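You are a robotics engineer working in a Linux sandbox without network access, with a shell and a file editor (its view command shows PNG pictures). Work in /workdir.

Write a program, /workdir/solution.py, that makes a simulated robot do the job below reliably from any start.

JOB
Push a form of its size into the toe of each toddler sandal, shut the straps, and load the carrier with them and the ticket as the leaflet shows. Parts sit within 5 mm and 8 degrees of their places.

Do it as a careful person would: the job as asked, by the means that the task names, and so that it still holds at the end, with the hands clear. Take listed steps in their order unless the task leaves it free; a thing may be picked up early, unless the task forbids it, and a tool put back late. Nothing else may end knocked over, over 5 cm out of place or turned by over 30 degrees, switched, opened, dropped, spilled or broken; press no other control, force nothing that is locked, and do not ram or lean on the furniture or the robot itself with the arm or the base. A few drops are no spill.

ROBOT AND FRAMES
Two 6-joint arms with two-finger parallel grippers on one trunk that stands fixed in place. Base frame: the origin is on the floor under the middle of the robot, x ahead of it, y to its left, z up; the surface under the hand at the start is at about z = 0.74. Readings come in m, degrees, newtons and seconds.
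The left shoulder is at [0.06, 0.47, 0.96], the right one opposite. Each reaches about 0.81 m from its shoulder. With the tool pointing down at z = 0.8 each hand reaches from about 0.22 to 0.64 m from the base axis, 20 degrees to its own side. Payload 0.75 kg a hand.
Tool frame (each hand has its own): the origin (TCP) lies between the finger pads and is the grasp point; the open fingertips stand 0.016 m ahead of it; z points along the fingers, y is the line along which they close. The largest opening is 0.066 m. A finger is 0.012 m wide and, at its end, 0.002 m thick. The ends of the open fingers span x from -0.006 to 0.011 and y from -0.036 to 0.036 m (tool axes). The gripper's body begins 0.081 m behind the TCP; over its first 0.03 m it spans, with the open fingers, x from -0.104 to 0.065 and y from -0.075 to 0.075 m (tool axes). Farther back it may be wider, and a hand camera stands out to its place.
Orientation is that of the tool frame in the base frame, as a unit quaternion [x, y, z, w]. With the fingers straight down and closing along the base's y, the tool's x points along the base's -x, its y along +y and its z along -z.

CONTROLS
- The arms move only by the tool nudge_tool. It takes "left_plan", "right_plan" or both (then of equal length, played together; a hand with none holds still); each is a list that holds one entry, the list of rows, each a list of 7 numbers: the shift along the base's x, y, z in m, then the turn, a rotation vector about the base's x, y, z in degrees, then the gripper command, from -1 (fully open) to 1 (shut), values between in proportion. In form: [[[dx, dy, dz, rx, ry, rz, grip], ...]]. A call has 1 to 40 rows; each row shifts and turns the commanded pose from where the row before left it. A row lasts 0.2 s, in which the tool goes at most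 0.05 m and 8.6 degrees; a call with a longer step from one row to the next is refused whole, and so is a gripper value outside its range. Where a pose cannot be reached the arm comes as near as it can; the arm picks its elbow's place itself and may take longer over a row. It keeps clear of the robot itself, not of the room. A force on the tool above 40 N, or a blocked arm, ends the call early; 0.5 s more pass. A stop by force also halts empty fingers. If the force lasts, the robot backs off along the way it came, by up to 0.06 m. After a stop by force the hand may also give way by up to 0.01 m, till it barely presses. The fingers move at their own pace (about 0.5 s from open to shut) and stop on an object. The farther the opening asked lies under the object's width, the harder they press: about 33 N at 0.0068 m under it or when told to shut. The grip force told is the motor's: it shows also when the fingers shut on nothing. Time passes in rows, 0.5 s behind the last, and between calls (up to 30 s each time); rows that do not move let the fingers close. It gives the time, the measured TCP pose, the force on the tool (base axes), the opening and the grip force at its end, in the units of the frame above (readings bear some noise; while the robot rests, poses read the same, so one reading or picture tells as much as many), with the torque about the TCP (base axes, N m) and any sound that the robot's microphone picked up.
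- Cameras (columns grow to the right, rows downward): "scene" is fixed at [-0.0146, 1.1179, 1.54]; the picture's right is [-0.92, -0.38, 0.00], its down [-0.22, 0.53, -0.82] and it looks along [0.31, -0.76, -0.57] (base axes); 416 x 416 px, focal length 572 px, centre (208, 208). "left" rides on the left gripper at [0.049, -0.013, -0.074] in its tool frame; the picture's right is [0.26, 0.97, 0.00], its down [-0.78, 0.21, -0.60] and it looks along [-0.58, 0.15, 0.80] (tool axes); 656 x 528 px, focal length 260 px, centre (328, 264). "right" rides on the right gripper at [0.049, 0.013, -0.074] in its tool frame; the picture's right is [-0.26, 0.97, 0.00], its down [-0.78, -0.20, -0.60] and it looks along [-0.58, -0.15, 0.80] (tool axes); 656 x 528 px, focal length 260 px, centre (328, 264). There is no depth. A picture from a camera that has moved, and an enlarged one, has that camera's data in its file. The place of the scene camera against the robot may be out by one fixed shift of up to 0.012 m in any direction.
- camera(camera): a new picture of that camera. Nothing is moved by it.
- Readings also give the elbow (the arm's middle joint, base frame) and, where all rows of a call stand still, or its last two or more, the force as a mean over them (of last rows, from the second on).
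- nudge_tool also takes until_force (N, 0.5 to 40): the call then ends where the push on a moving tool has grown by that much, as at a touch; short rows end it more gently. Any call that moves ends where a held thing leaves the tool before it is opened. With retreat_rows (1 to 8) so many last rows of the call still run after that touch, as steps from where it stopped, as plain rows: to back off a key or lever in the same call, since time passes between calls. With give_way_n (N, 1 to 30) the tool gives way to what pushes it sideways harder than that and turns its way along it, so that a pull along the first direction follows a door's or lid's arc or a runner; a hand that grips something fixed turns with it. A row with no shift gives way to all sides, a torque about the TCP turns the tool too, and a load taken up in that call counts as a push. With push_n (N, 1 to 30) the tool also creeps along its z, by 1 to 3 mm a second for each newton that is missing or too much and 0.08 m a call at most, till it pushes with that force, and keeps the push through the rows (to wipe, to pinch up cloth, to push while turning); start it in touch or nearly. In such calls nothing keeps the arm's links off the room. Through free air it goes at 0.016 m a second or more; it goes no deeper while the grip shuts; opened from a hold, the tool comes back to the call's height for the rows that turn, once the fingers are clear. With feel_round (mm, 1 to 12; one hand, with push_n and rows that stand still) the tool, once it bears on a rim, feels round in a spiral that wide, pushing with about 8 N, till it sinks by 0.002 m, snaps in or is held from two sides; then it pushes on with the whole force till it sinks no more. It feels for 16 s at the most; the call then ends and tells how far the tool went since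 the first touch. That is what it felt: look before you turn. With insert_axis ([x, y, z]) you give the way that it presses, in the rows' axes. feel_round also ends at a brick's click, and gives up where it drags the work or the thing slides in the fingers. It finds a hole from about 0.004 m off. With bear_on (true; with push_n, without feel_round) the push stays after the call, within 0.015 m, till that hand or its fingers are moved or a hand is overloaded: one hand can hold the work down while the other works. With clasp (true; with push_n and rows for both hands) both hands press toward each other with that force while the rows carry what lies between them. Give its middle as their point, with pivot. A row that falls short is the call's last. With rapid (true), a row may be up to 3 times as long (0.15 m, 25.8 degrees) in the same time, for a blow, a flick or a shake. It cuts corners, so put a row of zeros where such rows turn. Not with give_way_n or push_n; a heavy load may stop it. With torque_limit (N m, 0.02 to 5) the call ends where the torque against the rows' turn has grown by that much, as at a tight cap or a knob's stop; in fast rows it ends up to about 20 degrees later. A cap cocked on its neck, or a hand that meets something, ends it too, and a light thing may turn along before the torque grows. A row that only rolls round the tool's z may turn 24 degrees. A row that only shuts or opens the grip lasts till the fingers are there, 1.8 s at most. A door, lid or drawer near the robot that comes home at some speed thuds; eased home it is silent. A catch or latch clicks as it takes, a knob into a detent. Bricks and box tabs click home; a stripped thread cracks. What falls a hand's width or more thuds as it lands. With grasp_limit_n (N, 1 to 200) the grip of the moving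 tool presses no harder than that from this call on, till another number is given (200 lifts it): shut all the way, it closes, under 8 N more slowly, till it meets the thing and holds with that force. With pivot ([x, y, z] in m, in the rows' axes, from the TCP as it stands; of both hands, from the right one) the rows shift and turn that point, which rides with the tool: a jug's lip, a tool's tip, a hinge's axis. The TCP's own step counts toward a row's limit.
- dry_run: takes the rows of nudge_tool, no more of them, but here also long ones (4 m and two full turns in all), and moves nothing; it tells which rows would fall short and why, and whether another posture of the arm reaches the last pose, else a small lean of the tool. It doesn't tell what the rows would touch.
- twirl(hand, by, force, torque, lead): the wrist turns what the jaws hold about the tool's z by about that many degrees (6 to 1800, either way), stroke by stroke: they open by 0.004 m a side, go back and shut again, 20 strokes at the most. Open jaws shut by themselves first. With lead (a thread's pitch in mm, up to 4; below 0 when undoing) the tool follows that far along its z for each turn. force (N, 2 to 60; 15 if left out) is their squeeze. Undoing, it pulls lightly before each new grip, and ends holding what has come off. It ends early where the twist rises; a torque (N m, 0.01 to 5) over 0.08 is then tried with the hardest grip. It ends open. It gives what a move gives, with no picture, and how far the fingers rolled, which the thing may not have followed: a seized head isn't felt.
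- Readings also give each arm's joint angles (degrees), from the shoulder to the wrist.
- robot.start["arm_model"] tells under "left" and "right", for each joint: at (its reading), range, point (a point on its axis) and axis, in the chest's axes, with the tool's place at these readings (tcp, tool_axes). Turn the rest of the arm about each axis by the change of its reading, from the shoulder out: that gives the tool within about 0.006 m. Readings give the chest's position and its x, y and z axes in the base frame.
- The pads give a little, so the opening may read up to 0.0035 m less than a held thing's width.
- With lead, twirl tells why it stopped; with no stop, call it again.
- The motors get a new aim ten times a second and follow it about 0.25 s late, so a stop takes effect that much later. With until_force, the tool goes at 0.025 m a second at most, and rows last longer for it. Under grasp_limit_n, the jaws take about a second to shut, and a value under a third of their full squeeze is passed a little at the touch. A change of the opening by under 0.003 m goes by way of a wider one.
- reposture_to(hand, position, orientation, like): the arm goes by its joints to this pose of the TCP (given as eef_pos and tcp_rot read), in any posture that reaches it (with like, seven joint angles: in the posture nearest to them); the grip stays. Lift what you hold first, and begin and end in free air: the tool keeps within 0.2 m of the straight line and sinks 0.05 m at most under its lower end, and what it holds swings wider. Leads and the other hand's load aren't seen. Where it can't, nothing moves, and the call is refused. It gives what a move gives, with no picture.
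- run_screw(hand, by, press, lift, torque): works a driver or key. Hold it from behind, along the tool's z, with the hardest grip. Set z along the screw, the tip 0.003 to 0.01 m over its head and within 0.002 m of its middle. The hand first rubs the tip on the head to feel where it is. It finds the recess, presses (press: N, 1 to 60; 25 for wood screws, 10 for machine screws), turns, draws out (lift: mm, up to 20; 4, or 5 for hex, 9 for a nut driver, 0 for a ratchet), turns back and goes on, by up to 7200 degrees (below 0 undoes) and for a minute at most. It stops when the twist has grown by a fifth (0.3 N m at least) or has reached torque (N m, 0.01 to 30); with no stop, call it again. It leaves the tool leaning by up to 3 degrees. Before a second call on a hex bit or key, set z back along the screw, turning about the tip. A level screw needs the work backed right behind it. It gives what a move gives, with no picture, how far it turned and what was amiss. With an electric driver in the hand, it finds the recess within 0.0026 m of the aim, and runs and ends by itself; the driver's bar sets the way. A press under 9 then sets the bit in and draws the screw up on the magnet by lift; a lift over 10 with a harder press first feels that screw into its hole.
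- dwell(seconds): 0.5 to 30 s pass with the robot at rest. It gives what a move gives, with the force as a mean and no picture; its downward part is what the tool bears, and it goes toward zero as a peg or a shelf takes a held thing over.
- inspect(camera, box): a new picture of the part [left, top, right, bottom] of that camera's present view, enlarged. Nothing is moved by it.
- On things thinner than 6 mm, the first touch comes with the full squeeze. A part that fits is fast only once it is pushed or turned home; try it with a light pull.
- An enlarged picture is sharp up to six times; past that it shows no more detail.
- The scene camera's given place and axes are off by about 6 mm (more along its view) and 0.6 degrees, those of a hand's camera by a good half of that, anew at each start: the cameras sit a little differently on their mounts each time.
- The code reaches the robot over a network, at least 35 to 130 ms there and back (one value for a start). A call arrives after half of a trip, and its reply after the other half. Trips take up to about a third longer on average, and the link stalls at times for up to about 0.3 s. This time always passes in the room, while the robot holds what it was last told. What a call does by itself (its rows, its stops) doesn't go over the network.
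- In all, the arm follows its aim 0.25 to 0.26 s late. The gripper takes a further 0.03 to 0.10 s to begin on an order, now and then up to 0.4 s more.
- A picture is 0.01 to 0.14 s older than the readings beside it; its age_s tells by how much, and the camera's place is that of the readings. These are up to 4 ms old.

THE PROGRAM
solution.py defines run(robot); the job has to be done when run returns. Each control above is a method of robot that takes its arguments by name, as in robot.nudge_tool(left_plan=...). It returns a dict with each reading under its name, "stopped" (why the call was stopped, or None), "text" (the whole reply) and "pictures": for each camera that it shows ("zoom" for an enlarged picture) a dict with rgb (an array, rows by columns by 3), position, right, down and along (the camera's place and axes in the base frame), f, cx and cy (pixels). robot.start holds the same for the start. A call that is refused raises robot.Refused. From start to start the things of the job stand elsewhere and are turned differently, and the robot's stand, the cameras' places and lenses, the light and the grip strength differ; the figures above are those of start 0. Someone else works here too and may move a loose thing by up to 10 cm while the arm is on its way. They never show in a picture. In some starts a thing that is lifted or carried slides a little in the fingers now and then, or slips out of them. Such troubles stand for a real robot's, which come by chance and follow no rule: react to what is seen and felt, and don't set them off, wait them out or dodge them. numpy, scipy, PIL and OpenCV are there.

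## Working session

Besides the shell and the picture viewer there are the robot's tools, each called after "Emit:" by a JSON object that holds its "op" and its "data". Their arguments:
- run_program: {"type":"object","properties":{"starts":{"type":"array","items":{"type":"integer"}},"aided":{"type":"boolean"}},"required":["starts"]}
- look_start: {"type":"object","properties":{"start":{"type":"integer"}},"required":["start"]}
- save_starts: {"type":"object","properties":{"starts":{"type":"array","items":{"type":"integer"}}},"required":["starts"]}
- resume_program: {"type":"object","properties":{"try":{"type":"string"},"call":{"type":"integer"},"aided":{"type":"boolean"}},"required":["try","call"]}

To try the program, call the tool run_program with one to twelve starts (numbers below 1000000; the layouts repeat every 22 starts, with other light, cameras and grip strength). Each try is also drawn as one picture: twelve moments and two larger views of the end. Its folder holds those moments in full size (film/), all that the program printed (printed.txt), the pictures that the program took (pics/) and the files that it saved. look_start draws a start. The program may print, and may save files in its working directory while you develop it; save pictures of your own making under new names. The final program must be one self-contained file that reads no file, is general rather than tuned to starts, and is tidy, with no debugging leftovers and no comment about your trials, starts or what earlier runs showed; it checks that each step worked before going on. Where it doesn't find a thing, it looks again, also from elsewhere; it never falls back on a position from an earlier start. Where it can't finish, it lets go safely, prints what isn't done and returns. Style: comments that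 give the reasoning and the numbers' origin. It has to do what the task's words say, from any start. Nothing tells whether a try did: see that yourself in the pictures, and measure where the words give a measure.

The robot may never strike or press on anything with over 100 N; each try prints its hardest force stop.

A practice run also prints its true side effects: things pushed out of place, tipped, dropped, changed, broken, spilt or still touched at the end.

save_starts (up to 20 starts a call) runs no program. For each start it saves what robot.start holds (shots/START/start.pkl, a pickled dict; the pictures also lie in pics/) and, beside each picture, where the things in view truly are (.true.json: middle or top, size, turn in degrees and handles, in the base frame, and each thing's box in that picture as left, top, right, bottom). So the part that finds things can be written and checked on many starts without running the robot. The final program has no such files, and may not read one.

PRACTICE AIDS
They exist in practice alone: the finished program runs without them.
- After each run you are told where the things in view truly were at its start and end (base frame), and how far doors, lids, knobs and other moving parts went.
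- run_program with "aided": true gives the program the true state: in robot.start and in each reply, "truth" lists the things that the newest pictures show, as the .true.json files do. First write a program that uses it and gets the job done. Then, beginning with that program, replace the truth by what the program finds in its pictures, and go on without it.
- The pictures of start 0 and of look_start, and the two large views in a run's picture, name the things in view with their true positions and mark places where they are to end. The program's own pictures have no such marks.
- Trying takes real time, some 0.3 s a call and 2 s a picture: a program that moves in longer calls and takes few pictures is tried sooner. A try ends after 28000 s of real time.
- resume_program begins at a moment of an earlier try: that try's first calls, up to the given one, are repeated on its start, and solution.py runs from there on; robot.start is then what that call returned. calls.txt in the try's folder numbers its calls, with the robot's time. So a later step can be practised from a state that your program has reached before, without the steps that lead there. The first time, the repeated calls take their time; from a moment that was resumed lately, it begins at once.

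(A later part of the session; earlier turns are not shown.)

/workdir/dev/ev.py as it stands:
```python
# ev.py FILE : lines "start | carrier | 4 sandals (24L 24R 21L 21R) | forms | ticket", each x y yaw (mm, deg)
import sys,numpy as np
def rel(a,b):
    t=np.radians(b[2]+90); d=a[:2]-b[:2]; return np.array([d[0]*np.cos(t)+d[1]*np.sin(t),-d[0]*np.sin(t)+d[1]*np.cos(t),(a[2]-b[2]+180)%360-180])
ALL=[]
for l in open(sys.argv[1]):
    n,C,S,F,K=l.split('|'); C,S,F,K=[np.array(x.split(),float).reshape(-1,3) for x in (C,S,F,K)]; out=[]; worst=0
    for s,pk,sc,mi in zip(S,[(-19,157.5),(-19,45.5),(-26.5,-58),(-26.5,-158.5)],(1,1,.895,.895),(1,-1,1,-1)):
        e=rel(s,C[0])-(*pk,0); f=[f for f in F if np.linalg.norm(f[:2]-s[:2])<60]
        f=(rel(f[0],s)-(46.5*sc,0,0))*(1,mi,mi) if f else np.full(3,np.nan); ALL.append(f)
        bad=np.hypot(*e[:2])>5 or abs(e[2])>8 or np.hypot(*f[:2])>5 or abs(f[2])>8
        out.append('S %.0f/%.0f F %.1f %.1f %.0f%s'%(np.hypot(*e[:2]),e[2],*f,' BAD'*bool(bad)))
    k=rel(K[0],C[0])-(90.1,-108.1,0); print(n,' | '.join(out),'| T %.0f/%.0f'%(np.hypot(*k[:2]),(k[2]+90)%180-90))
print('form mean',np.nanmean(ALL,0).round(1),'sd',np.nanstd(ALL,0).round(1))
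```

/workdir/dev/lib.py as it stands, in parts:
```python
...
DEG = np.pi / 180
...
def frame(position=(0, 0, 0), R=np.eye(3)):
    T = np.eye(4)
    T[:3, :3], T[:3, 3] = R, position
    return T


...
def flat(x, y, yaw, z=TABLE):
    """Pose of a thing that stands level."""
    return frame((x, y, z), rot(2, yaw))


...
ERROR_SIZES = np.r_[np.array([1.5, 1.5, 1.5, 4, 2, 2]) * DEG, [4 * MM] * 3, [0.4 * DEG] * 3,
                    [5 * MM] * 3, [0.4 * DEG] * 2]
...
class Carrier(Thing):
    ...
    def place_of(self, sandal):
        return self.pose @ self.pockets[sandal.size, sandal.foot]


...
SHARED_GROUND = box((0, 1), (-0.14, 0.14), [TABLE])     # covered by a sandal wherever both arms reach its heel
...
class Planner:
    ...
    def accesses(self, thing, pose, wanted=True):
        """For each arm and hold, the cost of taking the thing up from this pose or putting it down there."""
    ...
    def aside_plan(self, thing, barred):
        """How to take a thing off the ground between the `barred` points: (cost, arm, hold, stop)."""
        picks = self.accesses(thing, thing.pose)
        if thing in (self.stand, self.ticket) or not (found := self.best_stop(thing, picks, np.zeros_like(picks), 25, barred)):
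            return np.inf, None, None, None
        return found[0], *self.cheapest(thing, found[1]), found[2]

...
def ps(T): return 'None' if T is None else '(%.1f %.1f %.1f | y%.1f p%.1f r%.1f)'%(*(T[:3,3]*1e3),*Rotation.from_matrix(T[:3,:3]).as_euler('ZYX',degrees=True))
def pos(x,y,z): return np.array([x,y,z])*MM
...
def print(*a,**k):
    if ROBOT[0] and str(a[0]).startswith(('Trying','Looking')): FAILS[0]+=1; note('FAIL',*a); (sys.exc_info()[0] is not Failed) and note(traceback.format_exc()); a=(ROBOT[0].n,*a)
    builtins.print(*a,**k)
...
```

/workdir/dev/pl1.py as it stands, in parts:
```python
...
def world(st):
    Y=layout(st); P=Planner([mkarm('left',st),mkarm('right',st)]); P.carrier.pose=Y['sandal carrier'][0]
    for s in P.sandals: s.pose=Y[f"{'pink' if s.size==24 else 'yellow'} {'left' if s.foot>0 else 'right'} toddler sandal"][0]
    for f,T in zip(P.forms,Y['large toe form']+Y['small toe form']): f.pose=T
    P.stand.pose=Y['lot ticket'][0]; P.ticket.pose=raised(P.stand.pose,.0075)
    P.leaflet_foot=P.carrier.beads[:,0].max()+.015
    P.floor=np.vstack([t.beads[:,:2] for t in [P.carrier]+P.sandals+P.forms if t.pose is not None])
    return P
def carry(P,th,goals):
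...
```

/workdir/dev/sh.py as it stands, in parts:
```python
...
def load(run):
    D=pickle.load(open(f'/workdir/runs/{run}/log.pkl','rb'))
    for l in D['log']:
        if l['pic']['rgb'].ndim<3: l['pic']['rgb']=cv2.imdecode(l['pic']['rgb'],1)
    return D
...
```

```bash
cd /workdir; d=$(ls -d runs/066*); echo $d; cut -c1-170 $d/trace.txt | grep -v CHECK
```

```text
runs/066_start238
 166/ -1 seat sandal 24 R
 166/ -1 draw_carrier left sandal 24 L (-45.1 -31.1 45.1 | y165.0 p10.0 r180.0) (521.7 23.9 740.0 | y-0.6 p0.0 r0.0)
 166/ -1 pick left sandal 24 L (-45.1 -31.1 45.1 | y165.0 p10.0 r180.0)
 168/  0    sight pick sandal 24 L d (-0.4 0.2 0.0 | y-0.7 p-0.0 r-0.0) score 1.35 1.35
 172/  0    grip 0.0032
 173/  0    lag slide<draw_carrier [6.2 0.8 8.7] [-0.3 -0.8 -0.5] op 0.0032
 174/  0    lag slide<draw_carrier [0.3 0.3 1.2] [ 0.1 -0.1  0.2] op 0.0032
 180/  1    fit track_carrier<check_carrier carrier d (9.4 -0.2 0.0 | y-0.6 p-0.0 r0.0) share 0.89 len 0.84
 180/  1    fit track_carrier<check_carrier carrier d (-0.0 0.0 0.0 | y-0.0 p-0.0 r0.0) share 0.91 len 0.87
 185/  3    fit track_carrier<examine carrier d (-0.1 0.3 0.0 | y-0.0 p-0.0 r-0.0) share 0.86 len 1.50
 185/  3    fit track_carrier<examine carrier d (-0.1 -0.0 -0.0 | y-0.0 p0.0 r-0.0) share 0.89 len 1.44
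 185/  3    sight examine sandal 24 L d (-2.3 -1.3 1.6 | y-0.5 p-0.3 r-0.7) score 1.56 1.56
 185/  3    strap 0 [-0.0]
 185/  3    off (-1.1 -1.0 1.6 | y0.1 p-0.3 r-0.7)
 185/  3    fit is_seated<is_seated carrier d (-0.0 0.0 -0.1 | y-0.0 p-0.0 r-0.0) share 0.90 len 1.43
 185/  3   is_seated sandal 24 L -> True
 185/  3 push_carrier 0.0250
 192/  3    lag push_carrier<make_easy [ 2.8 -4.9 -0.3] [-0.1  0.2 -0.3] op 0.0656
 193/  3    lag push_carrier<make_easy [ 3.  -5.3 -0.1] [-0.2  0.2 -0.3] op 0.0656
 197/  4    fit track_carrier<check_carrier carrier d (1.5 -1.7 0.0 | y-0.1 p-0.0 r0.0) share 0.92 len 0.76
 197/  4    fit track_carrier<check_carrier carrier d (-0.0 0.0 0.0 | y-0.0 p-0.0 r0.0) share 0.92 len 0.74
 197/  4 pick left sandal 24 R (-44.6 34.1 44.3 | y-165.0 p0.0 r-156.0)
 202/  5    sight pick sandal 24 R d (0.7 1.5 0.0 | y0.5 p-0.0 r0.0) score 1.24 1.24
 207/  5    grip 0.0034
 208/  5    grip 0.0034
 208/  5 put_down left (522.0 92.9 747.0 | y-1.3 p0.0 r0.0)
 208/  5    carry 56 [20 19 18 17 16 16 15 43 86 86 86 86 86 71] cpu 0.4
 210/  5    grip 0.0034
 211/  6    fit sight_held<put_down sandal 24 R d (-0.8 0.2 -2.0 | y-0.1 p1.1 r-0.1) share 0.81 len 0.46
 213/  6    lag put_down<seat [-0.3 -0.9  4.3] [-0.  -0.3  0.2] op 0.0034
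 221/  8    fit track_carrier<examine carrier d (-0.2 0.3 0.0 | y-0.1 p-0.0 r-0.0) share 0.80 len 1.59
 221/  8    fit track_carrier<examine carrier d (-0.1 -0.0 0.0 | y-0.0 p-0.0 r-0.0) share 0.80 len 1.69
 221/  8    sight examine sandal 24 R d (0.5 -0.6 1.8 | y1.1 p-0.2 r-0.9) score 1.51 1.51
 221/  8    strap 90 [91.3]
 221/  8    off (0.7 -0.8 1.8 | y1.3 p-0.2 r-0.9)
 221/  8    fit is_seated<is_seated carrier d (0.0 0.2 -0.2 | y-0.0 p-0.2 r-0.1) share 0.78 len 1.66
 221/  8   is_seated sandal 24 R -> True
 221/  8 seat sandal 21 L
 221/  8 pick right sandal 21 L (-42.3 -30.4 39.7 | y156.6 p18.2 r154.6)
 226/  9    sight pick sandal 21 L d (-0.9 3.0 -0.0 | y0.3 p-0.0 r-0.0) score 1.04 1.04
 231/  9    grip 0.0038
 232/  9    grip 0.0038
 232/  9 put_down right (511.1 -10.1 747.0 | y-1.4 p0.0 r0.0)
 232/  9    carry 58 [29 37 37 37 38 38 38 38 38 38 15 17 21 24 27] cpu 0.4
 234/  9    grip 0.0037
 235/ 10    fit sight_held<put_down sandal 21 L d (0.0 -1.3 -1.2 | y-1.9 p0.3 r0.2) share 0.77 len 0.70
 237/ 10    lag move<put_down [-0.8 -1.1 -3.2] [-0.1  0.1 -0. ] op 0.0037
 240/ 10    lag put_down<seat [0.6 0.8 5.3] [ 0.4 -0.5 -0.2] op 0.0037
 248/ 12    fit track_carrier<examine carrier d (1.0 0.1 0.0 | y0.2 p-0.0 r0.0) share 0.91 len 1.45
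 248/ 12    fit track_carrier<examine carrier d (-0.0 0.0 0.0 | y0.0 p-0.0 r0.0) share 0.91 len 1.43
 248/ 12    sight examine sandal 21 L d (1.9 0.7 2.5 | y-0.5 p-0.2 r-0.1) score 1.31 1.31
 248/ 12    strap 96 [96.2]
 248/ 12    off (0.7 0.7 2.5 | y-0.7 p-0.2 r-0.1)
 248/ 12    fit is_seated<is_seated carrier d (-0.1 -0.1 0.1 | y0.0 p0.0 r0.1) share 0.91 len 1.44
 248/ 12   is_seated sandal 21 L -> True
```

```bash
cd /workdir && cat src/p*.py > solution.py && python3 -m py_compile solution.py && rm -rf tmp/src_067 && cp -r src tmp/src_067 && (python3 -m pyflakes solution.py 2>&1 | head)
```

```text
python3.13: No module named pyflakes
```

Emit:
{"op": "run_program", "data": {"starts": [259,260,244,245,246,247,250,254,256,257]}}

```text
start 259: the program ran to its end; ended at 2063 s after 561 calls; force stops 0; side effects: none; picture: runs/067_start259/film.png
truly, at the start (base frame, m): sandal carrier middle [0.599, -0.161, 0.754], turned -90.0 degrees; pink left toddler sandal middle [0.371, -0.422, 0.77], turned -63.0 degrees; large toe form middle [0.39, 0.063, 0.757], turned 147.0 degrees; pink right toddler sandal middle [0.624, 0.174, 0.77], turned 50.0 degrees; large toe form middle [0.434, -0.217, 0.757], turned 20.0 degrees; yellow left toddler sandal middle [0.577, -0.503, 0.767], turned 19.0 degrees; small toe form middle [0.342, -0.066, 0.756], turned -4.0 degrees; yellow right toddler sandal middle [0.431, 0.215, 0.767], turned -14.0 degrees; small toe form middle [0.339, -0.286, 0.756], turned -75.0 degrees; lot ticket middle [0.699, -0.472, 0.785], turned -70.0 degrees; pink left toddler sandal strap middle [0.413, -0.472, 0.797], turned to 95.1 degrees (shut 0.0, open 125.0); yellow right toddler sandal strap middle [0.379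, 0.242, 0.79], turned to 95.1 degrees (shut 0.0, open 125.0); pink right toddler sandal strap middle [0.572, 0.134, 0.796], turned to 95.1 degrees (shut 0.0, open 125.0); yellow left toddler sandal strap middle [0.626, -0.472, 0.791], turned to 95.1 degrees (shut 0.0, open 125.0)
truly, at the end (base frame, m): sandal carrier middle [0.589, -0.11, 0.754], turned -87.0 degrees; pink left toddler sandal middle [0.561, 0.046, 0.778], turned -87.0 degrees; large toe form middle [0.441, -0.003, 0.757], turned 174.0 degrees; pink right toddler sandal middle [0.624, 0.174, 0.77], turned 50.0 degrees; large toe form middle [0.608, 0.048, 0.779], turned -87.0 degrees; yellow left toddler sandal middle [0.577, -0.503, 0.767], turned 19.0 degrees; small toe form middle [0.366, -0.203, 0.756], turned -90.0 degrees; yellow right toddler sandal middle [0.431, 0.215, 0.767], turned -14.0 degrees; small toe form middle [0.339, -0.286, 0.756], turned -75.0 degrees; lot ticket middle [0.699, -0.472, 0.785], turned -70.0 degrees; yellow right toddler sandal strap middle [0.379, 0.242, 0.79], turned to 95.1 degrees (shut 0.0, open 125.0)
truly, parts that move: pink left toddler sandal strap turns from 0 (shut) to 125 (open) degrees: 95.1 at the start, -0 to 98.2 on the way, -0 at the end; yellow right toddler sandal strap turns from 0 (shut) to 125 (open) degrees: 95.1 at the start, 95.1 to 95.1 on the way, 95.1 at the end; pink right toddler sandal strap turns from 0 (shut) to 125 (open) degrees: 95.1 at the start, 95.1 to 95.1 on the way, 95.1 at the end; yellow left toddler sandal strap turns from 0 (shut) to 125 (open) degrees: 95.1 at the start, 95.1 to 95.1 on the way, 95.1 at the end
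Trying to put a form into the sandal 24 L: the form 24 lies badly in the fingers.
Trying to put a form into the sandal 24 L: the form 24 is not where it was.
Trying to put a form into the sandal 24 L: the right arm was stopped: stopped in row 20 (right hand): the held thing left the tool; the commanded pose is now the measured one.
Trying to put a form into the sandal 24 L: the right arm was stopped: stopped in row 2 (right hand): the held thing left the tool; the commanded pose is now the measured one.
Trying to seat the sandal 24 R: no hand can bring the sandal 24 R to its place.
Trying to seat the sandal 24 R: no hand can bring the sandal 24 R to its place.
Trying to seat the sandal 24 R: no hand can bring the sandal 24 R to its place.
Trying to seat the sandal 24 R: no hand can bring the sandal 24 R to its place.
Trying to seat the sandal 24 R: no hand can bring the sandal 24 R to its place.
Trying to seat the sandal 24 R: no hand can bring the sandal 24 R to its place.
Trying to seat the sandal 24 R: no hand can bring the sandal 24 R to its place.
Trying to seat the sandal 24 R: no hand can bring the sandal 24 R to its place.
Trying to seat the sandal 24 R: no hand can bring the sandal 24 R to its place.
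Trying to seat the sandal 24 R: no hand can bring the sandal 24 R to its place.
Not done: seat the sandal 24 R; seat the sandal 21 L; seat the sandal 21 R; put the ticket into its holder; check the load.

start 260: the program ran to its end; ended at 1964 s after 637 calls; force stops 0; side effects: none; picture: runs/067_start260/film.png
truly, at the start (base frame, m): sandal carrier middle [0.536, 0.018, 0.754], turned -94.0 degrees; pink left toddler sandal middle [0.414, -0.309, 0.77], turned -175.0 degrees; large toe form middle [0.453, 0.391, 0.757], turned -149.0 degrees; pink right toddler sandal middle [0.607, 0.342, 0.77], turned 6.0 degrees; large toe form middle [0.341, 0.088, 0.757], turned -19.0 degrees; yellow left toddler sandal middle [0.546, -0.315, 0.767], turned -5.0 degrees; small toe form middle [0.445, 0.3, 0.756], turned -88.0 degrees; yellow right toddler sandal middle [0.339, 0.261, 0.767], turned 163.0 degrees; small toe form middle [0.357, -0.123, 0.756], turned 155.0 degrees; lot ticket middle [0.669, -0.265, 0.785], turned -59.0 degrees; yellow right toddler sandal strap middle [0.389, 0.232, 0.79], turned to 95.1 degrees (shut 0.0, open 125.0); pink right toddler sandal strap middle [0.543, 0.351, 0.796], turned to 95.1 degrees (shut 0.0, open 125.0); pink left toddler sandal strap middle [0.352, -0.33, 0.797], turned to 95.1 degrees (shut 0.0, open 125.0)
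truly, at the end (base frame, m): sandal carrier middle [0.541, 0.017, 0.754], turned -94.0 degrees; pink left toddler sandal middle [0.534, 0.176, 0.778], turned -93.0 degrees; large toe form middle [0.572, 0.059, 0.779], turned -92.0 degrees; pink right toddler sandal middle [0.527, 0.065, 0.778], turned -93.0 degrees; yellow left toddler sandal middle [0.512, -0.038, 0.775], turned -93.0 degrees; small toe form middle [0.547, -0.141, 0.775], turned -94.0 degrees; yellow right toddler sandal middle [0.506, -0.139, 0.775], turned -94.0 degrees; small toe form middle [0.554, -0.039, 0.775], turned -96.0 degrees; lot ticket middle [0.624, -0.096, 0.79], turned -94.0 degrees
truly, parts that move: yellow right toddler sandal strap turns from 0 (shut) to 125 (open) degrees: 95.1 at the start, -0 to 95.8 on the way, -0 at the end; pink right toddler sandal strap turns from 0 (shut) to 125 (open) degrees: 95.1 at the start, -0 to 95.5 on the way, -0 at the end; pink left toddler sandal strap turns from 0 (shut) to 125 (open) degrees: 95.1 at the start, -0 to 96.1 on the way, -0 at the end; yellow left toddler sandal strap turns from 0 (shut) to 125 (open) degrees: 95 at the start, -0 to 108 on the way, -0 at the end
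The carrier is loaded.

start 244: the program ran to its end; ended at 1587 s after 540 calls; force stops 0; side effects: none; picture: runs/067_start244/film.png
truly, at the start (base frame, m): sandal carrier middle [0.542, -0.053, 0.754], turned -85.0 degrees; pink left toddler sandal middle [0.431, -0.451, 0.77], turned 155.0 degrees; large toe form middle [0.343, 0.112, 0.757], turned -10.0 degrees; pink right toddler sandal middle [0.493, 0.367, 0.77], turned 19.0 degrees; large toe form middle [0.32, -0.16, 0.757], turned -83.0 degrees; yellow left toddler sandal middle [0.573, -0.482, 0.767], turned 169.0 degrees; small toe form middle [0.316, -0.049, 0.756], turned 147.0 degrees; yellow right toddler sandal middle [0.337, 0.32, 0.767], turned -171.0 degrees; small toe form middle [0.324, -0.27, 0.756], turned 150.0 degrees; lot ticket middle [0.676, -0.394, 0.785], turned -67.0 degrees; pink left toddler sandal strap middle [0.367, -0.438, 0.797], turned to 95.1 degrees (shut 0.0, open 125.0); yellow right toddler sandal strap middle [0.395, 0.316, 0.79], turned to 95.1 degrees (shut 0.0, open 125.0); yellow left toddler sandal strap middle [0.515, -0.485, 0.791], turned to 95.1 degrees (shut 0.0, open 125.0); pink right toddler sandal strap middle [0.428, 0.361, 0.796], turned to 95.1 degrees (shut 0.0, open 125.0)
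truly, at the end (base frame, m): sandal carrier middle [0.546, -0.054, 0.754], turned -85.0 degrees; pink left toddler sandal middle [0.515, 0.102, 0.778], turned -84.0 degrees; large toe form middle [0.562, 0.106, 0.779], turned -85.0 degrees; pink right toddler sandal middle [0.526, -0.012, 0.778], turned -84.0 degrees; large toe form middle [0.572, -0.004, 0.779], turned -86.0 degrees; yellow left toddler sandal middle [0.527, -0.113, 0.775], turned -84.0 degrees; small toe form middle [0.577, -0.21, 0.775], turned -82.0 degrees; yellow right toddler sandal middle [0.536, -0.215, 0.775], turned -83.0 degrees; small toe form middle [0.569, -0.11, 0.775], turned -83.0 degrees; lot ticket middle [0.645, -0.154, 0.79], turned -85.0 degrees
truly, parts that move: pink left toddler sandal strap turns from 0 (shut) to 125 (open) degrees: 95.1 at the start, -0 to 96.7 on the way, -0 at the end; yellow right toddler sandal strap turns from 0 (shut) to 125 (open) degrees: 95.1 at the start, -0 to 95.9 on the way, -0 at the end; yellow left toddler sandal strap turns from 0 (shut) to 125 (open) degrees: 95.1 at the start, -0 to 97.9 on the way, -0 at the end; pink right toddler sandal strap turns from 0 (shut) to 125 (open) degrees: 95.1 at the start, -0 to 97.8 on the way, -0 at the end
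The carrier is loaded.

start 245: the program ran to its end; ended at 1814 s after 585 calls; force stops 0; side effects: none; picture: runs/067_start245/film.png
truly, at the start (base frame, m): sandal carrier middle [0.525, 0.01, 0.754], turned 93.0 degrees; pink left toddler sandal middle [0.433, -0.472, 0.77], turned -176.0 degrees; large toe form middle [0.308, 0.138, 0.757], turned -2.0 degrees; pink right toddler sandal middle [0.573, 0.38, 0.77], turned 162.0 degrees; large toe form middle [0.338, -0.156, 0.757], turned 137.0 degrees; yellow left toddler sandal middle [0.579, -0.378, 0.767], turned 0.0 degrees; small toe form middle [0.346, 0.009, 0.756], turned -51.0 degrees; yellow right toddler sandal middle [0.352, 0.333, 0.767], turned -102.0 degrees; small toe form middle [0.42, -0.294, 0.756], turned 173.0 degrees; lot ticket middle [0.667, -0.333, 0.785], turned -85.0 degrees; yellow right toddler sandal strap middle [0.377, 0.385, 0.79], turned to 95.1 degrees (shut 0.0, open 125.0); pink left toddler sandal strap middle [0.37, -0.491, 0.797], turned to 95.1 degrees (shut 0.0, open 125.0); pink right toddler sandal strap middle [0.629, 0.345, 0.796], turned to 95.1 degrees (shut 0.0, open 125.0)
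truly, at the end (base frame, m): sandal carrier middle [0.527, 0.008, 0.754], turned 93.0 degrees; pink left toddler sandal middle [0.555, -0.149, 0.778], turned 95.0 degrees; large toe form middle [0.501, -0.039, 0.779], turned 94.0 degrees; pink right toddler sandal middle [0.547, -0.036, 0.778], turned 96.0 degrees; large toe form middle [0.508, -0.152, 0.779], turned 92.0 degrees; yellow left toddler sandal middle [0.548, 0.068, 0.775], turned 95.0 degrees; small toe form middle [0.506, 0.066, 0.775], turned 95.0 degrees; yellow right toddler sandal middle [0.542, 0.167, 0.775], turned 94.0 degrees; small toe form middle [0.501, 0.164, 0.775], turned 91.0 degrees; lot ticket middle [0.433, 0.111, 0.79], turned -87.0 degrees
truly, parts that move: yellow right toddler sandal strap turns from 0 (shut) to 125 (open) degrees: 95.1 at the start, -0 to 95.8 on the way, -0 at the end; pink left toddler sandal strap turns from 0 (shut) to 125 (open) degrees: 95.1 at the start, -0 to 112.7 on the way, -0 at the end; pink right toddler sandal strap turns from 0 (shut) to 125 (open) degrees: 95.1 at the start, -0 to 95.8 on the way, -0 at the end; yellow left toddler sandal strap turns from 0 (shut) to 125 (open) degrees: 95 at the start, -0 to 97.6 on the way, -0 at the end
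The carrier is loaded.

start 246: the program ran to its end; ended at 2356 s after 761 calls; force stops 0; side effects: none; picture: runs/067_start246/film.png
truly, at the start (base frame, m): sandal carrier middle [0.584, 0.013, 0.754], turned -98.0 degrees; pink left toddler sandal middle [0.424, -0.366, 0.77], turned -9.0 degrees; large toe form middle [0.389, 0.192, 0.757], turned 19.0 degrees; pink right toddler sandal middle [0.668, 0.358, 0.77], turned 152.0 degrees; large toe form middle [0.358, -0.082, 0.757], turned 40.0 degrees; yellow left toddler sandal middle [0.618, -0.413, 0.767], turned -164.0 degrees; small toe form middle [0.352, 0.091, 0.756], turned 176.0 degrees; yellow right toddler sandal middle [0.465, 0.413, 0.767], turned -15.0 degrees; small toe form middle [0.384, -0.194, 0.756], turned -100.0 degrees; lot ticket middle [0.782, -0.31, 0.785], turned -62.0 degrees; pink left toddler sandal strap middle [0.489, -0.36, 0.797], turned to 95.1 degrees (shut 0.0, open 125.0); yellow right toddler sandal strap middle [0.414, 0.441, 0.79], turned to 95.1 degrees (shut 0.0, open 125.0)
truly, at the end (base frame, m): sandal carrier middle [0.571, 0.014, 0.754], turned -96.0 degrees; pink left toddler sandal middle [0.569, 0.171, 0.778], turned -95.0 degrees; large toe form middle [0.605, 0.056, 0.779], turned -94.0 degrees; pink right toddler sandal middle [0.558, 0.061, 0.778], turned -95.0 degrees; large toe form middle [0.615, 0.168, 0.779], turned -95.0 degrees; yellow left toddler sandal middle [0.54, -0.04, 0.775], turned -96.0 degrees; small toe form middle [0.573, -0.144, 0.775], turned -93.0 degrees; yellow right toddler sandal middle [0.531, -0.14, 0.775], turned -96.0 degrees; small toe form middle [0.581, -0.041, 0.775], turned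 -98.0 degrees; lot ticket middle [0.65, -0.103, 0.79], turned -96.0 degrees
truly, parts that move: pink left toddler sandal strap turns from 0 (shut) to 125 (open) degrees: 95.1 at the start, -0 to 97.2 on the way, -0 at the end; yellow right toddler sandal strap turns from 0 (shut) to 125 (open) degrees: 95.1 at the start, -0 to 96.4 on the way, -0 at the end; yellow left toddler sandal strap turns from 0 (shut) to 125 (open) degrees: 95.1 at the start, -0 to 119.7 on the way, -0 at the end; pink right toddler sandal strap turns from 0 (shut) to 125 (open) degrees: 95.1 at the start, -0 to 96.1 on the way, -0 at the end
Trying to put a form into the sandal 24 R: the left arm was stopped: stopped in row 24 (left hand): the held thing left the tool; the commanded pose is now the measured one.
Trying to put a form into the sandal 21 L: the right arm was stopped: stopped in row 14 (right hand): the held thing left the tool; the commanded pose is now the measured one.
The carrier is loaded.

start 247: the program ran to its end; ended at 2053 s after 682 calls; force stops 0; side effects: none; picture: runs/067_start247/film.png
truly, at the start (base frame, m): sandal carrier middle [0.584, 0.02, 0.754], turned -97.0 degrees; pink left toddler sandal middle [0.416, -0.379, 0.77], turned 7.0 degrees; large toe form middle [0.318, 0.185, 0.757], turned -48.0 degrees; pink right toddler sandal middle [0.635, 0.368, 0.77], turned 139.0 degrees; large toe form middle [0.386, -0.069, 0.757], turned 34.0 degrees; yellow left toddler sandal middle [0.661, -0.445, 0.767], turned -115.0 degrees; small toe form middle [0.365, 0.062, 0.756], turned 133.0 degrees; yellow right toddler sandal middle [0.441, 0.355, 0.767], turned -136.0 degrees; small toe form middle [0.368, -0.215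, 0.756], turned -143.0 degrees; lot ticket middle [0.575, -0.312, 0.785], turned -121.0 degrees; yellow right toddler sandal strap middle [0.492, 0.384, 0.79], turned to 95.1 degrees (shut 0.0, open 125.0); pink left toddler sandal strap middle [0.477, -0.356, 0.797], turned to 95.1 degrees (shut 0.0, open 125.0); pink right toddler sandal strap middle [0.673, 0.316, 0.796], turned to 95.1 degrees (shut 0.0, open 125.0); ticket stand middle [0.575, -0.312, 0.752], turned -121.0 degrees
truly, at the end (base frame, m): sandal carrier middle [0.563, 0.007, 0.754], turned -94.0 degrees; pink left toddler sandal middle [0.557, 0.166, 0.778], turned -95.0 degrees; large toe form middle [0.595, 0.05, 0.779], turned -96.0 degrees; pink right toddler sandal middle [0.548, 0.055, 0.778], turned -96.0 degrees; large toe form middle [0.603, 0.164, 0.779], turned -97.0 degrees; yellow left toddler sandal middle [0.534, -0.049, 0.775], turned -93.0 degrees; small toe form middle [0.576, -0.052, 0.775], turned -95.0 degrees; yellow right toddler sandal middle [0.527, -0.149, 0.775], turned -94.0 degrees; small toe form middle [0.569, -0.151, 0.775], turned -93.0 degrees; lot ticket middle [0.642, -0.106, 0.79], turned -94.0 degrees
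truly, parts that move: yellow right toddler sandal strap turns from 0 (shut) to 125 (open) degrees: 95.1 at the start, -0 to 96.1 on the way, -0 at the end; pink left toddler sandal strap turns from 0 (shut) to 125 (open) degrees: 95.1 at the start, -0 to 96.7 on the way, -0 at the end; pink right toddler sandal strap turns from 0 (shut) to 125 (open) degrees: 95.1 at the start, -0 to 97.9 on the way, -0 at the end; yellow left toddler sandal strap turns from 0 (shut) to 125 (open) degrees: 95.1 at the start, -0 to 98.3 on the way, -0 at the end
Trying to put a form into the sandal 21 R: the right arm was stopped: stopped in row 2 (right hand): the held thing left the tool; the commanded pose is now the measured one.
The carrier is loaded.

start 250: the program ran to its end; ended at 1992 s after 646 calls; force stops 0; side effects: none; picture: runs/067_start250/film.png
truly, at the start (base frame, m): sandal carrier middle [0.529, 0.025, 0.754], turned -88.0 degrees; pink left toddler sandal middle [0.36, -0.358, 0.77], turned -102.0 degrees; large toe form middle [0.312, 0.182, 0.757], turned -159.0 degrees; pink right toddler sandal middle [0.604, 0.384, 0.77], turned 19.0 degrees; large toe form middle [0.344, -0.052, 0.757], turned 15.0 degrees; yellow left toddler sandal middle [0.529, -0.352, 0.767], turned 17.0 degrees; small toe form middle [0.311, 0.048, 0.756], turned 176.0 degrees; yellow right toddler sandal middle [0.408, 0.395, 0.767], turned -174.0 degrees; small toe form middle [0.359, -0.205, 0.756], turned 21.0 degrees; lot ticket middle [0.689, -0.251, 0.785], turned -125.0 degrees; yellow left toddler sandal strap middle [0.58, -0.322, 0.791], turned to 95.0 degrees (shut 0.0, open 125.0); pink left toddler sandal strap middle [0.362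, -0.424, 0.797], turned to 95.1 degrees (shut 0.0, open 125.0); ticket stand middle [0.689, -0.251, 0.752], turned -125.0 degrees; yellow right toddler sandal strap middle [0.466, 0.387, 0.79], turned to 95.1 degrees (shut 0.0, open 125.0); pink right toddler sandal strap middle [0.54, 0.378, 0.796], turned to 95.1 degrees (shut 0.0, open 125.0)
truly, at the end (base frame, m): sandal carrier middle [0.536, 0.025, 0.754], turned -88.0 degrees; pink left toddler sandal middle [0.513, 0.181, 0.778], turned -87.0 degrees; large toe form middle [0.563, 0.07, 0.779], turned -91.0 degrees; pink right toddler sandal middle [0.518, 0.069, 0.778], turned -86.0 degrees; yellow left toddler sandal middle [0.513, -0.031, 0.775], turned -89.0 degrees; small toe form middle [0.558, -0.13, 0.775], turned -88.0 degrees; yellow right toddler sandal middle [0.516, -0.134, 0.775], turned -87.0 degrees; small toe form middle [0.554, -0.03, 0.775], turned -86.0 degrees; lot ticket middle [0.629, -0.081, 0.79], turned -88.0 degrees
truly, parts that move: yellow left toddler sandal strap turns from 0 (shut) to 125 (open) degrees: 95 at the start, -0 to 125 on the way, -0 at the end; pink left toddler sandal strap turns from 0 (shut) to 125 (open) degrees: 95.1 at the start, -0 to 97 on the way, -0 at the end; yellow right toddler sandal strap turns from 0 (shut) to 125 (open) degrees: 95.1 at the start, -0 to 95.8 on the way, -0 at the end; pink right toddler sandal strap turns from 0 (shut) to 125 (open) degrees: 95.1 at the start, -0 to 95.5 on the way, -0 at the end
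The carrier is loaded.

start 254: the program ran to its end; ended at 1935 s after 682 calls; force stops 0; side effects: none; picture: runs/067_start254/film.png
truly, at the start (base frame, m): sandal carrier middle [0.564, 0.116, 0.754], turned -83.0 degrees; pink left toddler sandal middle [0.461, -0.386, 0.77], turned -11.0 degrees; large toe form middle [0.361, 0.292, 0.757], turned -51.0 degrees; pink right toddler sandal middle [0.609, 0.451, 0.77], turned 150.0 degrees; large toe form middle [0.563, -0.168, 0.757], turned -103.0 degrees; yellow left toddler sandal middle [0.602, -0.329, 0.767], turned 5.0 degrees; small toe form middle [0.372, 0.031, 0.756], turned -164.0 degrees; yellow right toddler sandal middle [0.387, 0.469, 0.767], turned 2.0 degrees; small toe form middle [0.425, -0.183, 0.756], turned -6.0 degrees; lot ticket middle [0.727, -0.188, 0.785], turned -122.0 degrees; yellow right toddler sandal strap middle [0.33, 0.481, 0.79], turned to 95.1 degrees (shut 0.0, open 125.0)
truly, at the end (base frame, m): sandal carrier middle [0.545, 0.099, 0.754], turned -80.0 degrees; pink left toddler sandal middle [0.502, 0.251, 0.778], turned -79.0 degrees; large toe form middle [0.548, 0.257, 0.779], turned -78.0 degrees; pink right toddler sandal middle [0.52, 0.14, 0.778], turned -81.0 degrees; large toe form middle [0.566, 0.148, 0.779], turned -80.0 degrees; yellow left toddler sandal middle [0.53, 0.039, 0.775], turned -80.0 degrees; small toe form middle [0.571, 0.046, 0.775], turned -80.0 degrees; yellow right toddler sandal middle [0.547, -0.06, 0.775], turned -81.0 degrees; small toe form middle [0.588, -0.051, 0.775], turned -83.0 degrees; lot ticket middle [0.65, 0.007, 0.79], turned -80.0 degrees; pink left toddler sandal strap middle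 [0.516, 0.256, 0.795], turned to -0.0 degrees (shut 0.0, open 125.0)
truly, parts that move: yellow right toddler sandal strap turns from 0 (shut) to 125 (open) degrees: 95.1 at the start, -0 to 96.3 on the way, -0 at the end; pink left toddler sandal strap turns from 0 (shut) to 125 (open) degrees: 95.1 at the start, -0 to 97 on the way, -0 at the end; pink right toddler sandal strap turns from 0 (shut) to 125 (open) degrees: 95.1 at the start, -0 to 95.5 on the way, -0 at the end; yellow left toddler sandal strap turns from 0 (shut) to 125 (open) degrees: 95.1 at the start, -0 to 96.3 on the way, -0 at the end
Trying to put a form into the sandal 24 R: the form 24 is not where it was.
The carrier is loaded.

start 256: the program ran to its end; ended at 2380 s after 791 calls; force stops 0; side effects: none; picture: runs/067_start256/film.png
truly, at the start (base frame, m): sandal carrier middle [0.548, -0.05, 0.754], turned -86.0 degrees; pink left toddler sandal middle [0.351, -0.372, 0.77], turned -75.0 degrees; large toe form middle [0.319, 0.124, 0.757], turned -60.0 degrees; pink right toddler sandal middle [0.647, 0.292, 0.77], turned 24.0 degrees; large toe form middle [0.308, -0.122, 0.757], turned -91.0 degrees; yellow left toddler sandal middle [0.548, -0.391, 0.767], turned -24.0 degrees; small toe form middle [0.361, 0.024, 0.756], turned 91.0 degrees; yellow right toddler sandal middle [0.375, 0.304, 0.767], turned 94.0 degrees; small toe form middle [0.356, -0.251, 0.756], turned 34.0 degrees; lot ticket middle [0.74, -0.372, 0.785], turned -77.0 degrees; yellow right toddler sandal strap middle [0.365, 0.247, 0.79], turned to 95.1 degrees (shut 0.0, open 125.0); pink left toddler sandal strap middle [0.382, -0.43, 0.797], turned to 95.1 degrees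 (shut 0.0, open 125.0); yellow left toddler sandal strap middle [0.605, -0.402, 0.791], turned to 95.0 degrees (shut 0.0, open 125.0); pink right toddler sandal strap middle [0.583, 0.28, 0.796], turned to 95.1 degrees (shut 0.0, open 125.0)
truly, at the end (base frame, m): sandal carrier middle [0.563, -0.05, 0.754], turned -86.0 degrees; pink left toddler sandal middle [0.534, 0.107, 0.778], turned -85.0 degrees; large toe form middle [0.588, -0.003, 0.779], turned -85.0 degrees; pink right toddler sandal middle [0.543, -0.006, 0.778], turned -84.0 degrees; large toe form middle [0.58, 0.112, 0.779], turned -88.0 degrees; yellow left toddler sandal middle [0.542, -0.108, 0.775], turned -85.0 degrees; small toe form middle [0.592, -0.207, 0.775], turned -86.0 degrees; yellow right toddler sandal middle [0.55, -0.208, 0.775], turned -88.0 degrees; small toe form middle [0.583, -0.104, 0.775], turned -85.0 degrees; lot ticket middle [0.664, -0.151, 0.79], turned -86.0 degrees
truly, parts that move: yellow right toddler sandal strap turns from 0 (shut) to 125 (open) degrees: 95.1 at the start, -0 to 96.9 on the way, -0 at the end; pink left toddler sandal strap turns from 0 (shut) to 125 (open) degrees: 95.1 at the start, -0 to 107.9 on the way, -0 at the end; yellow left toddler sandal strap turns from 0 (shut) to 125 (open) degrees: 95 at the start, -0 to 106.3 on the way, -0 at the end; pink right toddler sandal strap turns from 0 (shut) to 125 (open) degrees: 95.1 at the start, -0 to 96.4 on the way, -0 at the end
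Trying to push the form home in the sandal 24 R: the sandal 24 R has been shifted.
Trying to put a form into the sandal 21 L: the form 21 is not where it was.
The carrier is loaded.

start 257: the program ran to its end; ended at 1651 s after 544 calls; force stops 0; side effects: none; picture: runs/067_start257/film.png
truly, at the start (base frame, m): sandal carrier middle [0.511, -0.07, 0.754], turned -90.0 degrees; pink left toddler sandal middle [0.342, -0.389, 0.77], turned 180.0 degrees; large toe form middle [0.351, 0.081, 0.757], turned -173.0 degrees; pink right toddler sandal middle [0.533, 0.277, 0.77], turned -56.0 degrees; large toe form middle [0.316, -0.094, 0.757], turned -162.0 degrees; yellow left toddler sandal middle [0.531, -0.382, 0.767], turned -159.0 degrees; small toe form middle [0.332, 0.183, 0.756], turned 57.0 degrees; yellow right toddler sandal middle [0.339, 0.339, 0.767], turned 1.0 degrees; small toe form middle [0.309, -0.188, 0.756], turned -76.0 degrees; lot ticket middle [0.674, -0.365, 0.785], turned -100.0 degrees; yellow left toddler sandal strap middle [0.483, -0.416, 0.791], turned to 95.1 degrees (shut 0.0, open 125.0); pink left toddler sandal strap middle [0.279, -0.404, 0.797], turned to 95.1 degrees (shut 0.0, open 125.0); yellow right toddler sandal strap middle [0.282, 0.351, 0.79], turned to 95.1 degrees (shut 0.0, open 125.0); ticket stand middle [0.674, -0.365, 0.752], turned -100.0 degrees; pink right toddler sandal strap middle [0.51, 0.338, 0.796], turned to 95.1 degrees (shut 0.0, open 125.0)
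truly, at the end (base frame, m): sandal carrier middle [0.518, -0.071, 0.754], turned -89.0 degrees; pink left toddler sandal middle [0.498, 0.086, 0.778], turned -88.0 degrees; large toe form middle [0.546, -0.025, 0.779], turned -86.0 degrees; pink right toddler sandal middle [0.5, -0.025, 0.778], turned -88.0 degrees; large toe form middle [0.545, 0.086, 0.779], turned -86.0 degrees; yellow left toddler sandal middle [0.494, -0.128, 0.775], turned -91.0 degrees; small toe form middle [0.537, -0.23, 0.775], turned -86.0 degrees; yellow right toddler sandal middle [0.496, -0.23, 0.775], turned -88.0 degrees; small toe form middle [0.535, -0.126, 0.775], turned -90.0 degrees; lot ticket middle [0.609, -0.178, 0.79], turned -90.0 degrees; yellow right toddler sandal strap middle [0.51, -0.231, 0.79], turned to -0.0 degrees (shut 0.0, open 125.0)
truly, parts that move: yellow left toddler sandal strap turns from 0 (shut) to 125 (open) degrees: 95.1 at the start, -0 to 125 on the way, -0 at the end; pink left toddler sandal strap turns from 0 (shut) to 125 (open) degrees: 95.1 at the start, -0 to 97.2 on the way, -0 at the end; yellow right toddler sandal strap turns from 0 (shut) to 125 (open) degrees: 95.1 at the start, -0 to 96.4 on the way, -0 at the end; pink right toddler sandal strap turns from 0 (shut) to 125 (open) degrees: 95.1 at the start, -0 to 95.5 on the way, -0 at the end
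The carrier is loaded.
```

```bash
cd /workdir && export OMP_NUM_THREADS=1 && cat > tmp/e067.txt <<'E'
260|541 17 -94|534 176 -93 527 65 -93 512 -38 -93 506 -139 -94|572 59 -92 547 -141 -94 554 -39 -96|624 -96 -94
244|546 -54 -85|515 102 -84 526 -12 -84 527 -113 -84 536 -215 -83|562 106 -85 572 -4 -86 577 -210 -82 569 -110 -83|645 -154 -85
245|527 8 93|555 -149 95 547 -36 96 548 68 95 542 167 94|501 -39 94 508 -152 92 506 66 95 501 164 91|433 111 -87
246|571 14 -96|569 171 -95 558 61 -95 540 -40 -96 531 -140 -96|605 56 -94 615 168 -95 573 -144 -93 581 -41 -98|650 -103 -96
247|563 7 -94|557 166 -95 548 55 -96 534 -49 -93 527 -149 -94|595 50 -96 603 164 -97 576 -52 -95 569 -151 -93|642 -106 -94
250|536 25 -88|513 181 -87 518 69 -86 513 -31 -89 516 -134 -87|563 70 -91 558 -130 -88 554 -30 -86|629 -81 -88
254|545 99 -80|502 251 -79 520 140 -81 530 39 -80 547 -60 -81|548 257 -78 566 148 -80 571 46 -80 588 -51 -83|650 7 -80
256|563 -50 -86|534 107 -85 543 -6 -84 542 -108 -85 550 -208 -88|588 -3 -85 580 112 -88 592 -207 -86 583 -104 -85|664 -151 -86
257|518 -71 -89|498 86 -88 500 -25 -88 494 -128 -91 496 -230 -88|546 -25 -86 545 86 -86 537 -230 -86 535 -126 -90|609 -178 -90
E
python3 dev/ev.py tmp/e067.txt; cat src/p*.py dev/devlib.py > dev/lib.py; cat > dev/pl10.py <<'E'
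from pl1 import *
def T(x,y,yaw,sc=0): return flat(x,y,(yaw+90)*DEG)@frame(pos(7*sc,0,0))
def setup(seed):
    P=world(17); P.homes[P.carrier]=P.carrier.pose; P.carrier.pose=T(.589,-.110,-87); s=P.sandals[0]; s.pose=P.carrier.place_of(s); s.strap=0; s.latched=True; P.load.append(s)
    P.forms=P.forms[1:]; P.forms[0].pose=T(.441,-.003,174); P.forms[1].pose=T(.366,-.203,-90); P.forms[2].pose=T(.339,-.286,-75)
    g=np.random.default_rng(seed)
    for a in P.arms: a.errors[:]=g.normal(size=len(ERROR_SIZES))*ERROR_SIZES*(seed>0)
    return P
if __name__=='__main__':
  for seed in map(int,sys.argv[1:]):
    P=setup(seed); s=P.sandals[1]; t=time.time(); g=P.accesses(s,P.carrier.place_of(s)); p=P.accesses(s,s.pose)
    f=P.forms[0]; a=P.aside_plan(f,SHARED_GROUND)
    print(seed,'picks',p.min(1),np.isfinite(p).sum(1),'goals',g.min(1),'form picks',P.accesses(f,f.pose).min(1),'aside %.1f'%a[0],ps(a[3])[:14],carry(P,s,g),'%.0fs'%(time.time()-t),flush=True)
E
cd dev; python3 pl10.py 0 1 2 3 & python3 pl10.py 4 5 6 7; wait
```

```text
260 S 1/1 F nan nan nan | S 2/1 F -1.2 3.6 -1 | S 2/1 F 0.4 1.2 -3 | S 3/0 F -0.6 -0.9 -0 | T 1/0
244 S 2/1 F 0.7 -0.9 -1 | S 3/1 F 0.1 -3.1 2 | S 3/1 F 0.5 -1.4 1 | S 3/2 F -0.3 0.0 -1 | T 0/0
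245 S 1/2 F 0.6 -1.1 -3 | S 1/3 F -0.4 1.8 2 | S 3/2 F 0.4 -1.7 0 | S 3/1 F -0.5 -0.1 3 | T 2/0
246 S 2/1 F -0.4 1.0 0 | S 1/1 F 0.8 0.9 -1 | S 2/0 F -0.7 3.3 -2 | S 3/0 F 0.6 -0.4 -3 | T 1/0
247 S 2/-1 F -0.5 2.0 -2 | S 2/-2 F 0.8 0.1 -0 | S 1/1 F 0.5 -0.8 -2 | S 2/0 F 0.4 -0.9 -1 | T 4/0
250 S 2/1 F nan nan nan | S 3/2 F -1.5 2.1 5 | S 3/-1 F -0.6 0.3 3 | S 1/1 F 0.5 -1.8 1 | T 1/0
254 S 3/1 F -0.2 -2.9 1 | S 2/-1 F 0.2 -0.7 -1 | S 2/0 F -0.0 -0.2 0 | S 2/-1 F 0.3 -2.5 2 | T 3/0
256 S 2/1 F -0.2 1.0 -3 | S 2/2 F -1.4 1.7 1 | S 2/1 F -0.4 0.4 0 | S 3/-2 F 0.4 0.5 -2 | T 4/0
257 S 2/1 F 0.5 -1.6 2 | S 2/1 F -0.5 1.6 -2 | S 2/-2 F -0.7 2.7 1 | S 2/1 F -0.6 1.4 -2 | T 1/-1
form mean [-0.1  0.1 -0.2] sd [0.6 1.7 1.9]
4 picks [1.6192    inf] [3 0] goals [   inf 0.1867] form picks [inf inf] aside inf None  l7.6>(0.39 -0.10) r0.3 2s
0 picks [1.634   inf] [3 0] goals [   inf 0.1637] form picks [inf inf] aside inf None  l7.6>(0.39 -0.10) r0.3 2s
5 picks [2.022   inf] [2 0] goals [   inf 0.1886] form picks [inf inf] aside inf None  l8.1>(0.39 -0.10) r0.3 2s
1 picks [1.6023    inf] [3 0] goals [   inf 0.1515] form picks [inf inf] aside inf None  l7.5>(0.39 -0.10) r0.3 3s
6 picks [1.5477    inf] [3 0] goals [   inf 0.1624] form picks [inf inf] aside inf None  l7.5>(0.39 -0.10) r0.3 3s
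2 picks [1.6839    inf] [2 0] goals [   inf 0.1688] form picks [inf inf] aside inf None  l7.6>(0.39 -0.10) r0.3 2s
7 picks [1.6079    inf] [4 0] goals [   inf 0.2146] form picks [inf inf] aside inf None  l7.6>(0.39 -0.10) r0.4 2s
3 picks [1.8687    inf] [2 0] goals [   inf 0.1532] form picks [inf inf] aside inf None  l7.8>(0.39 -0.10) r0.3 2s
```

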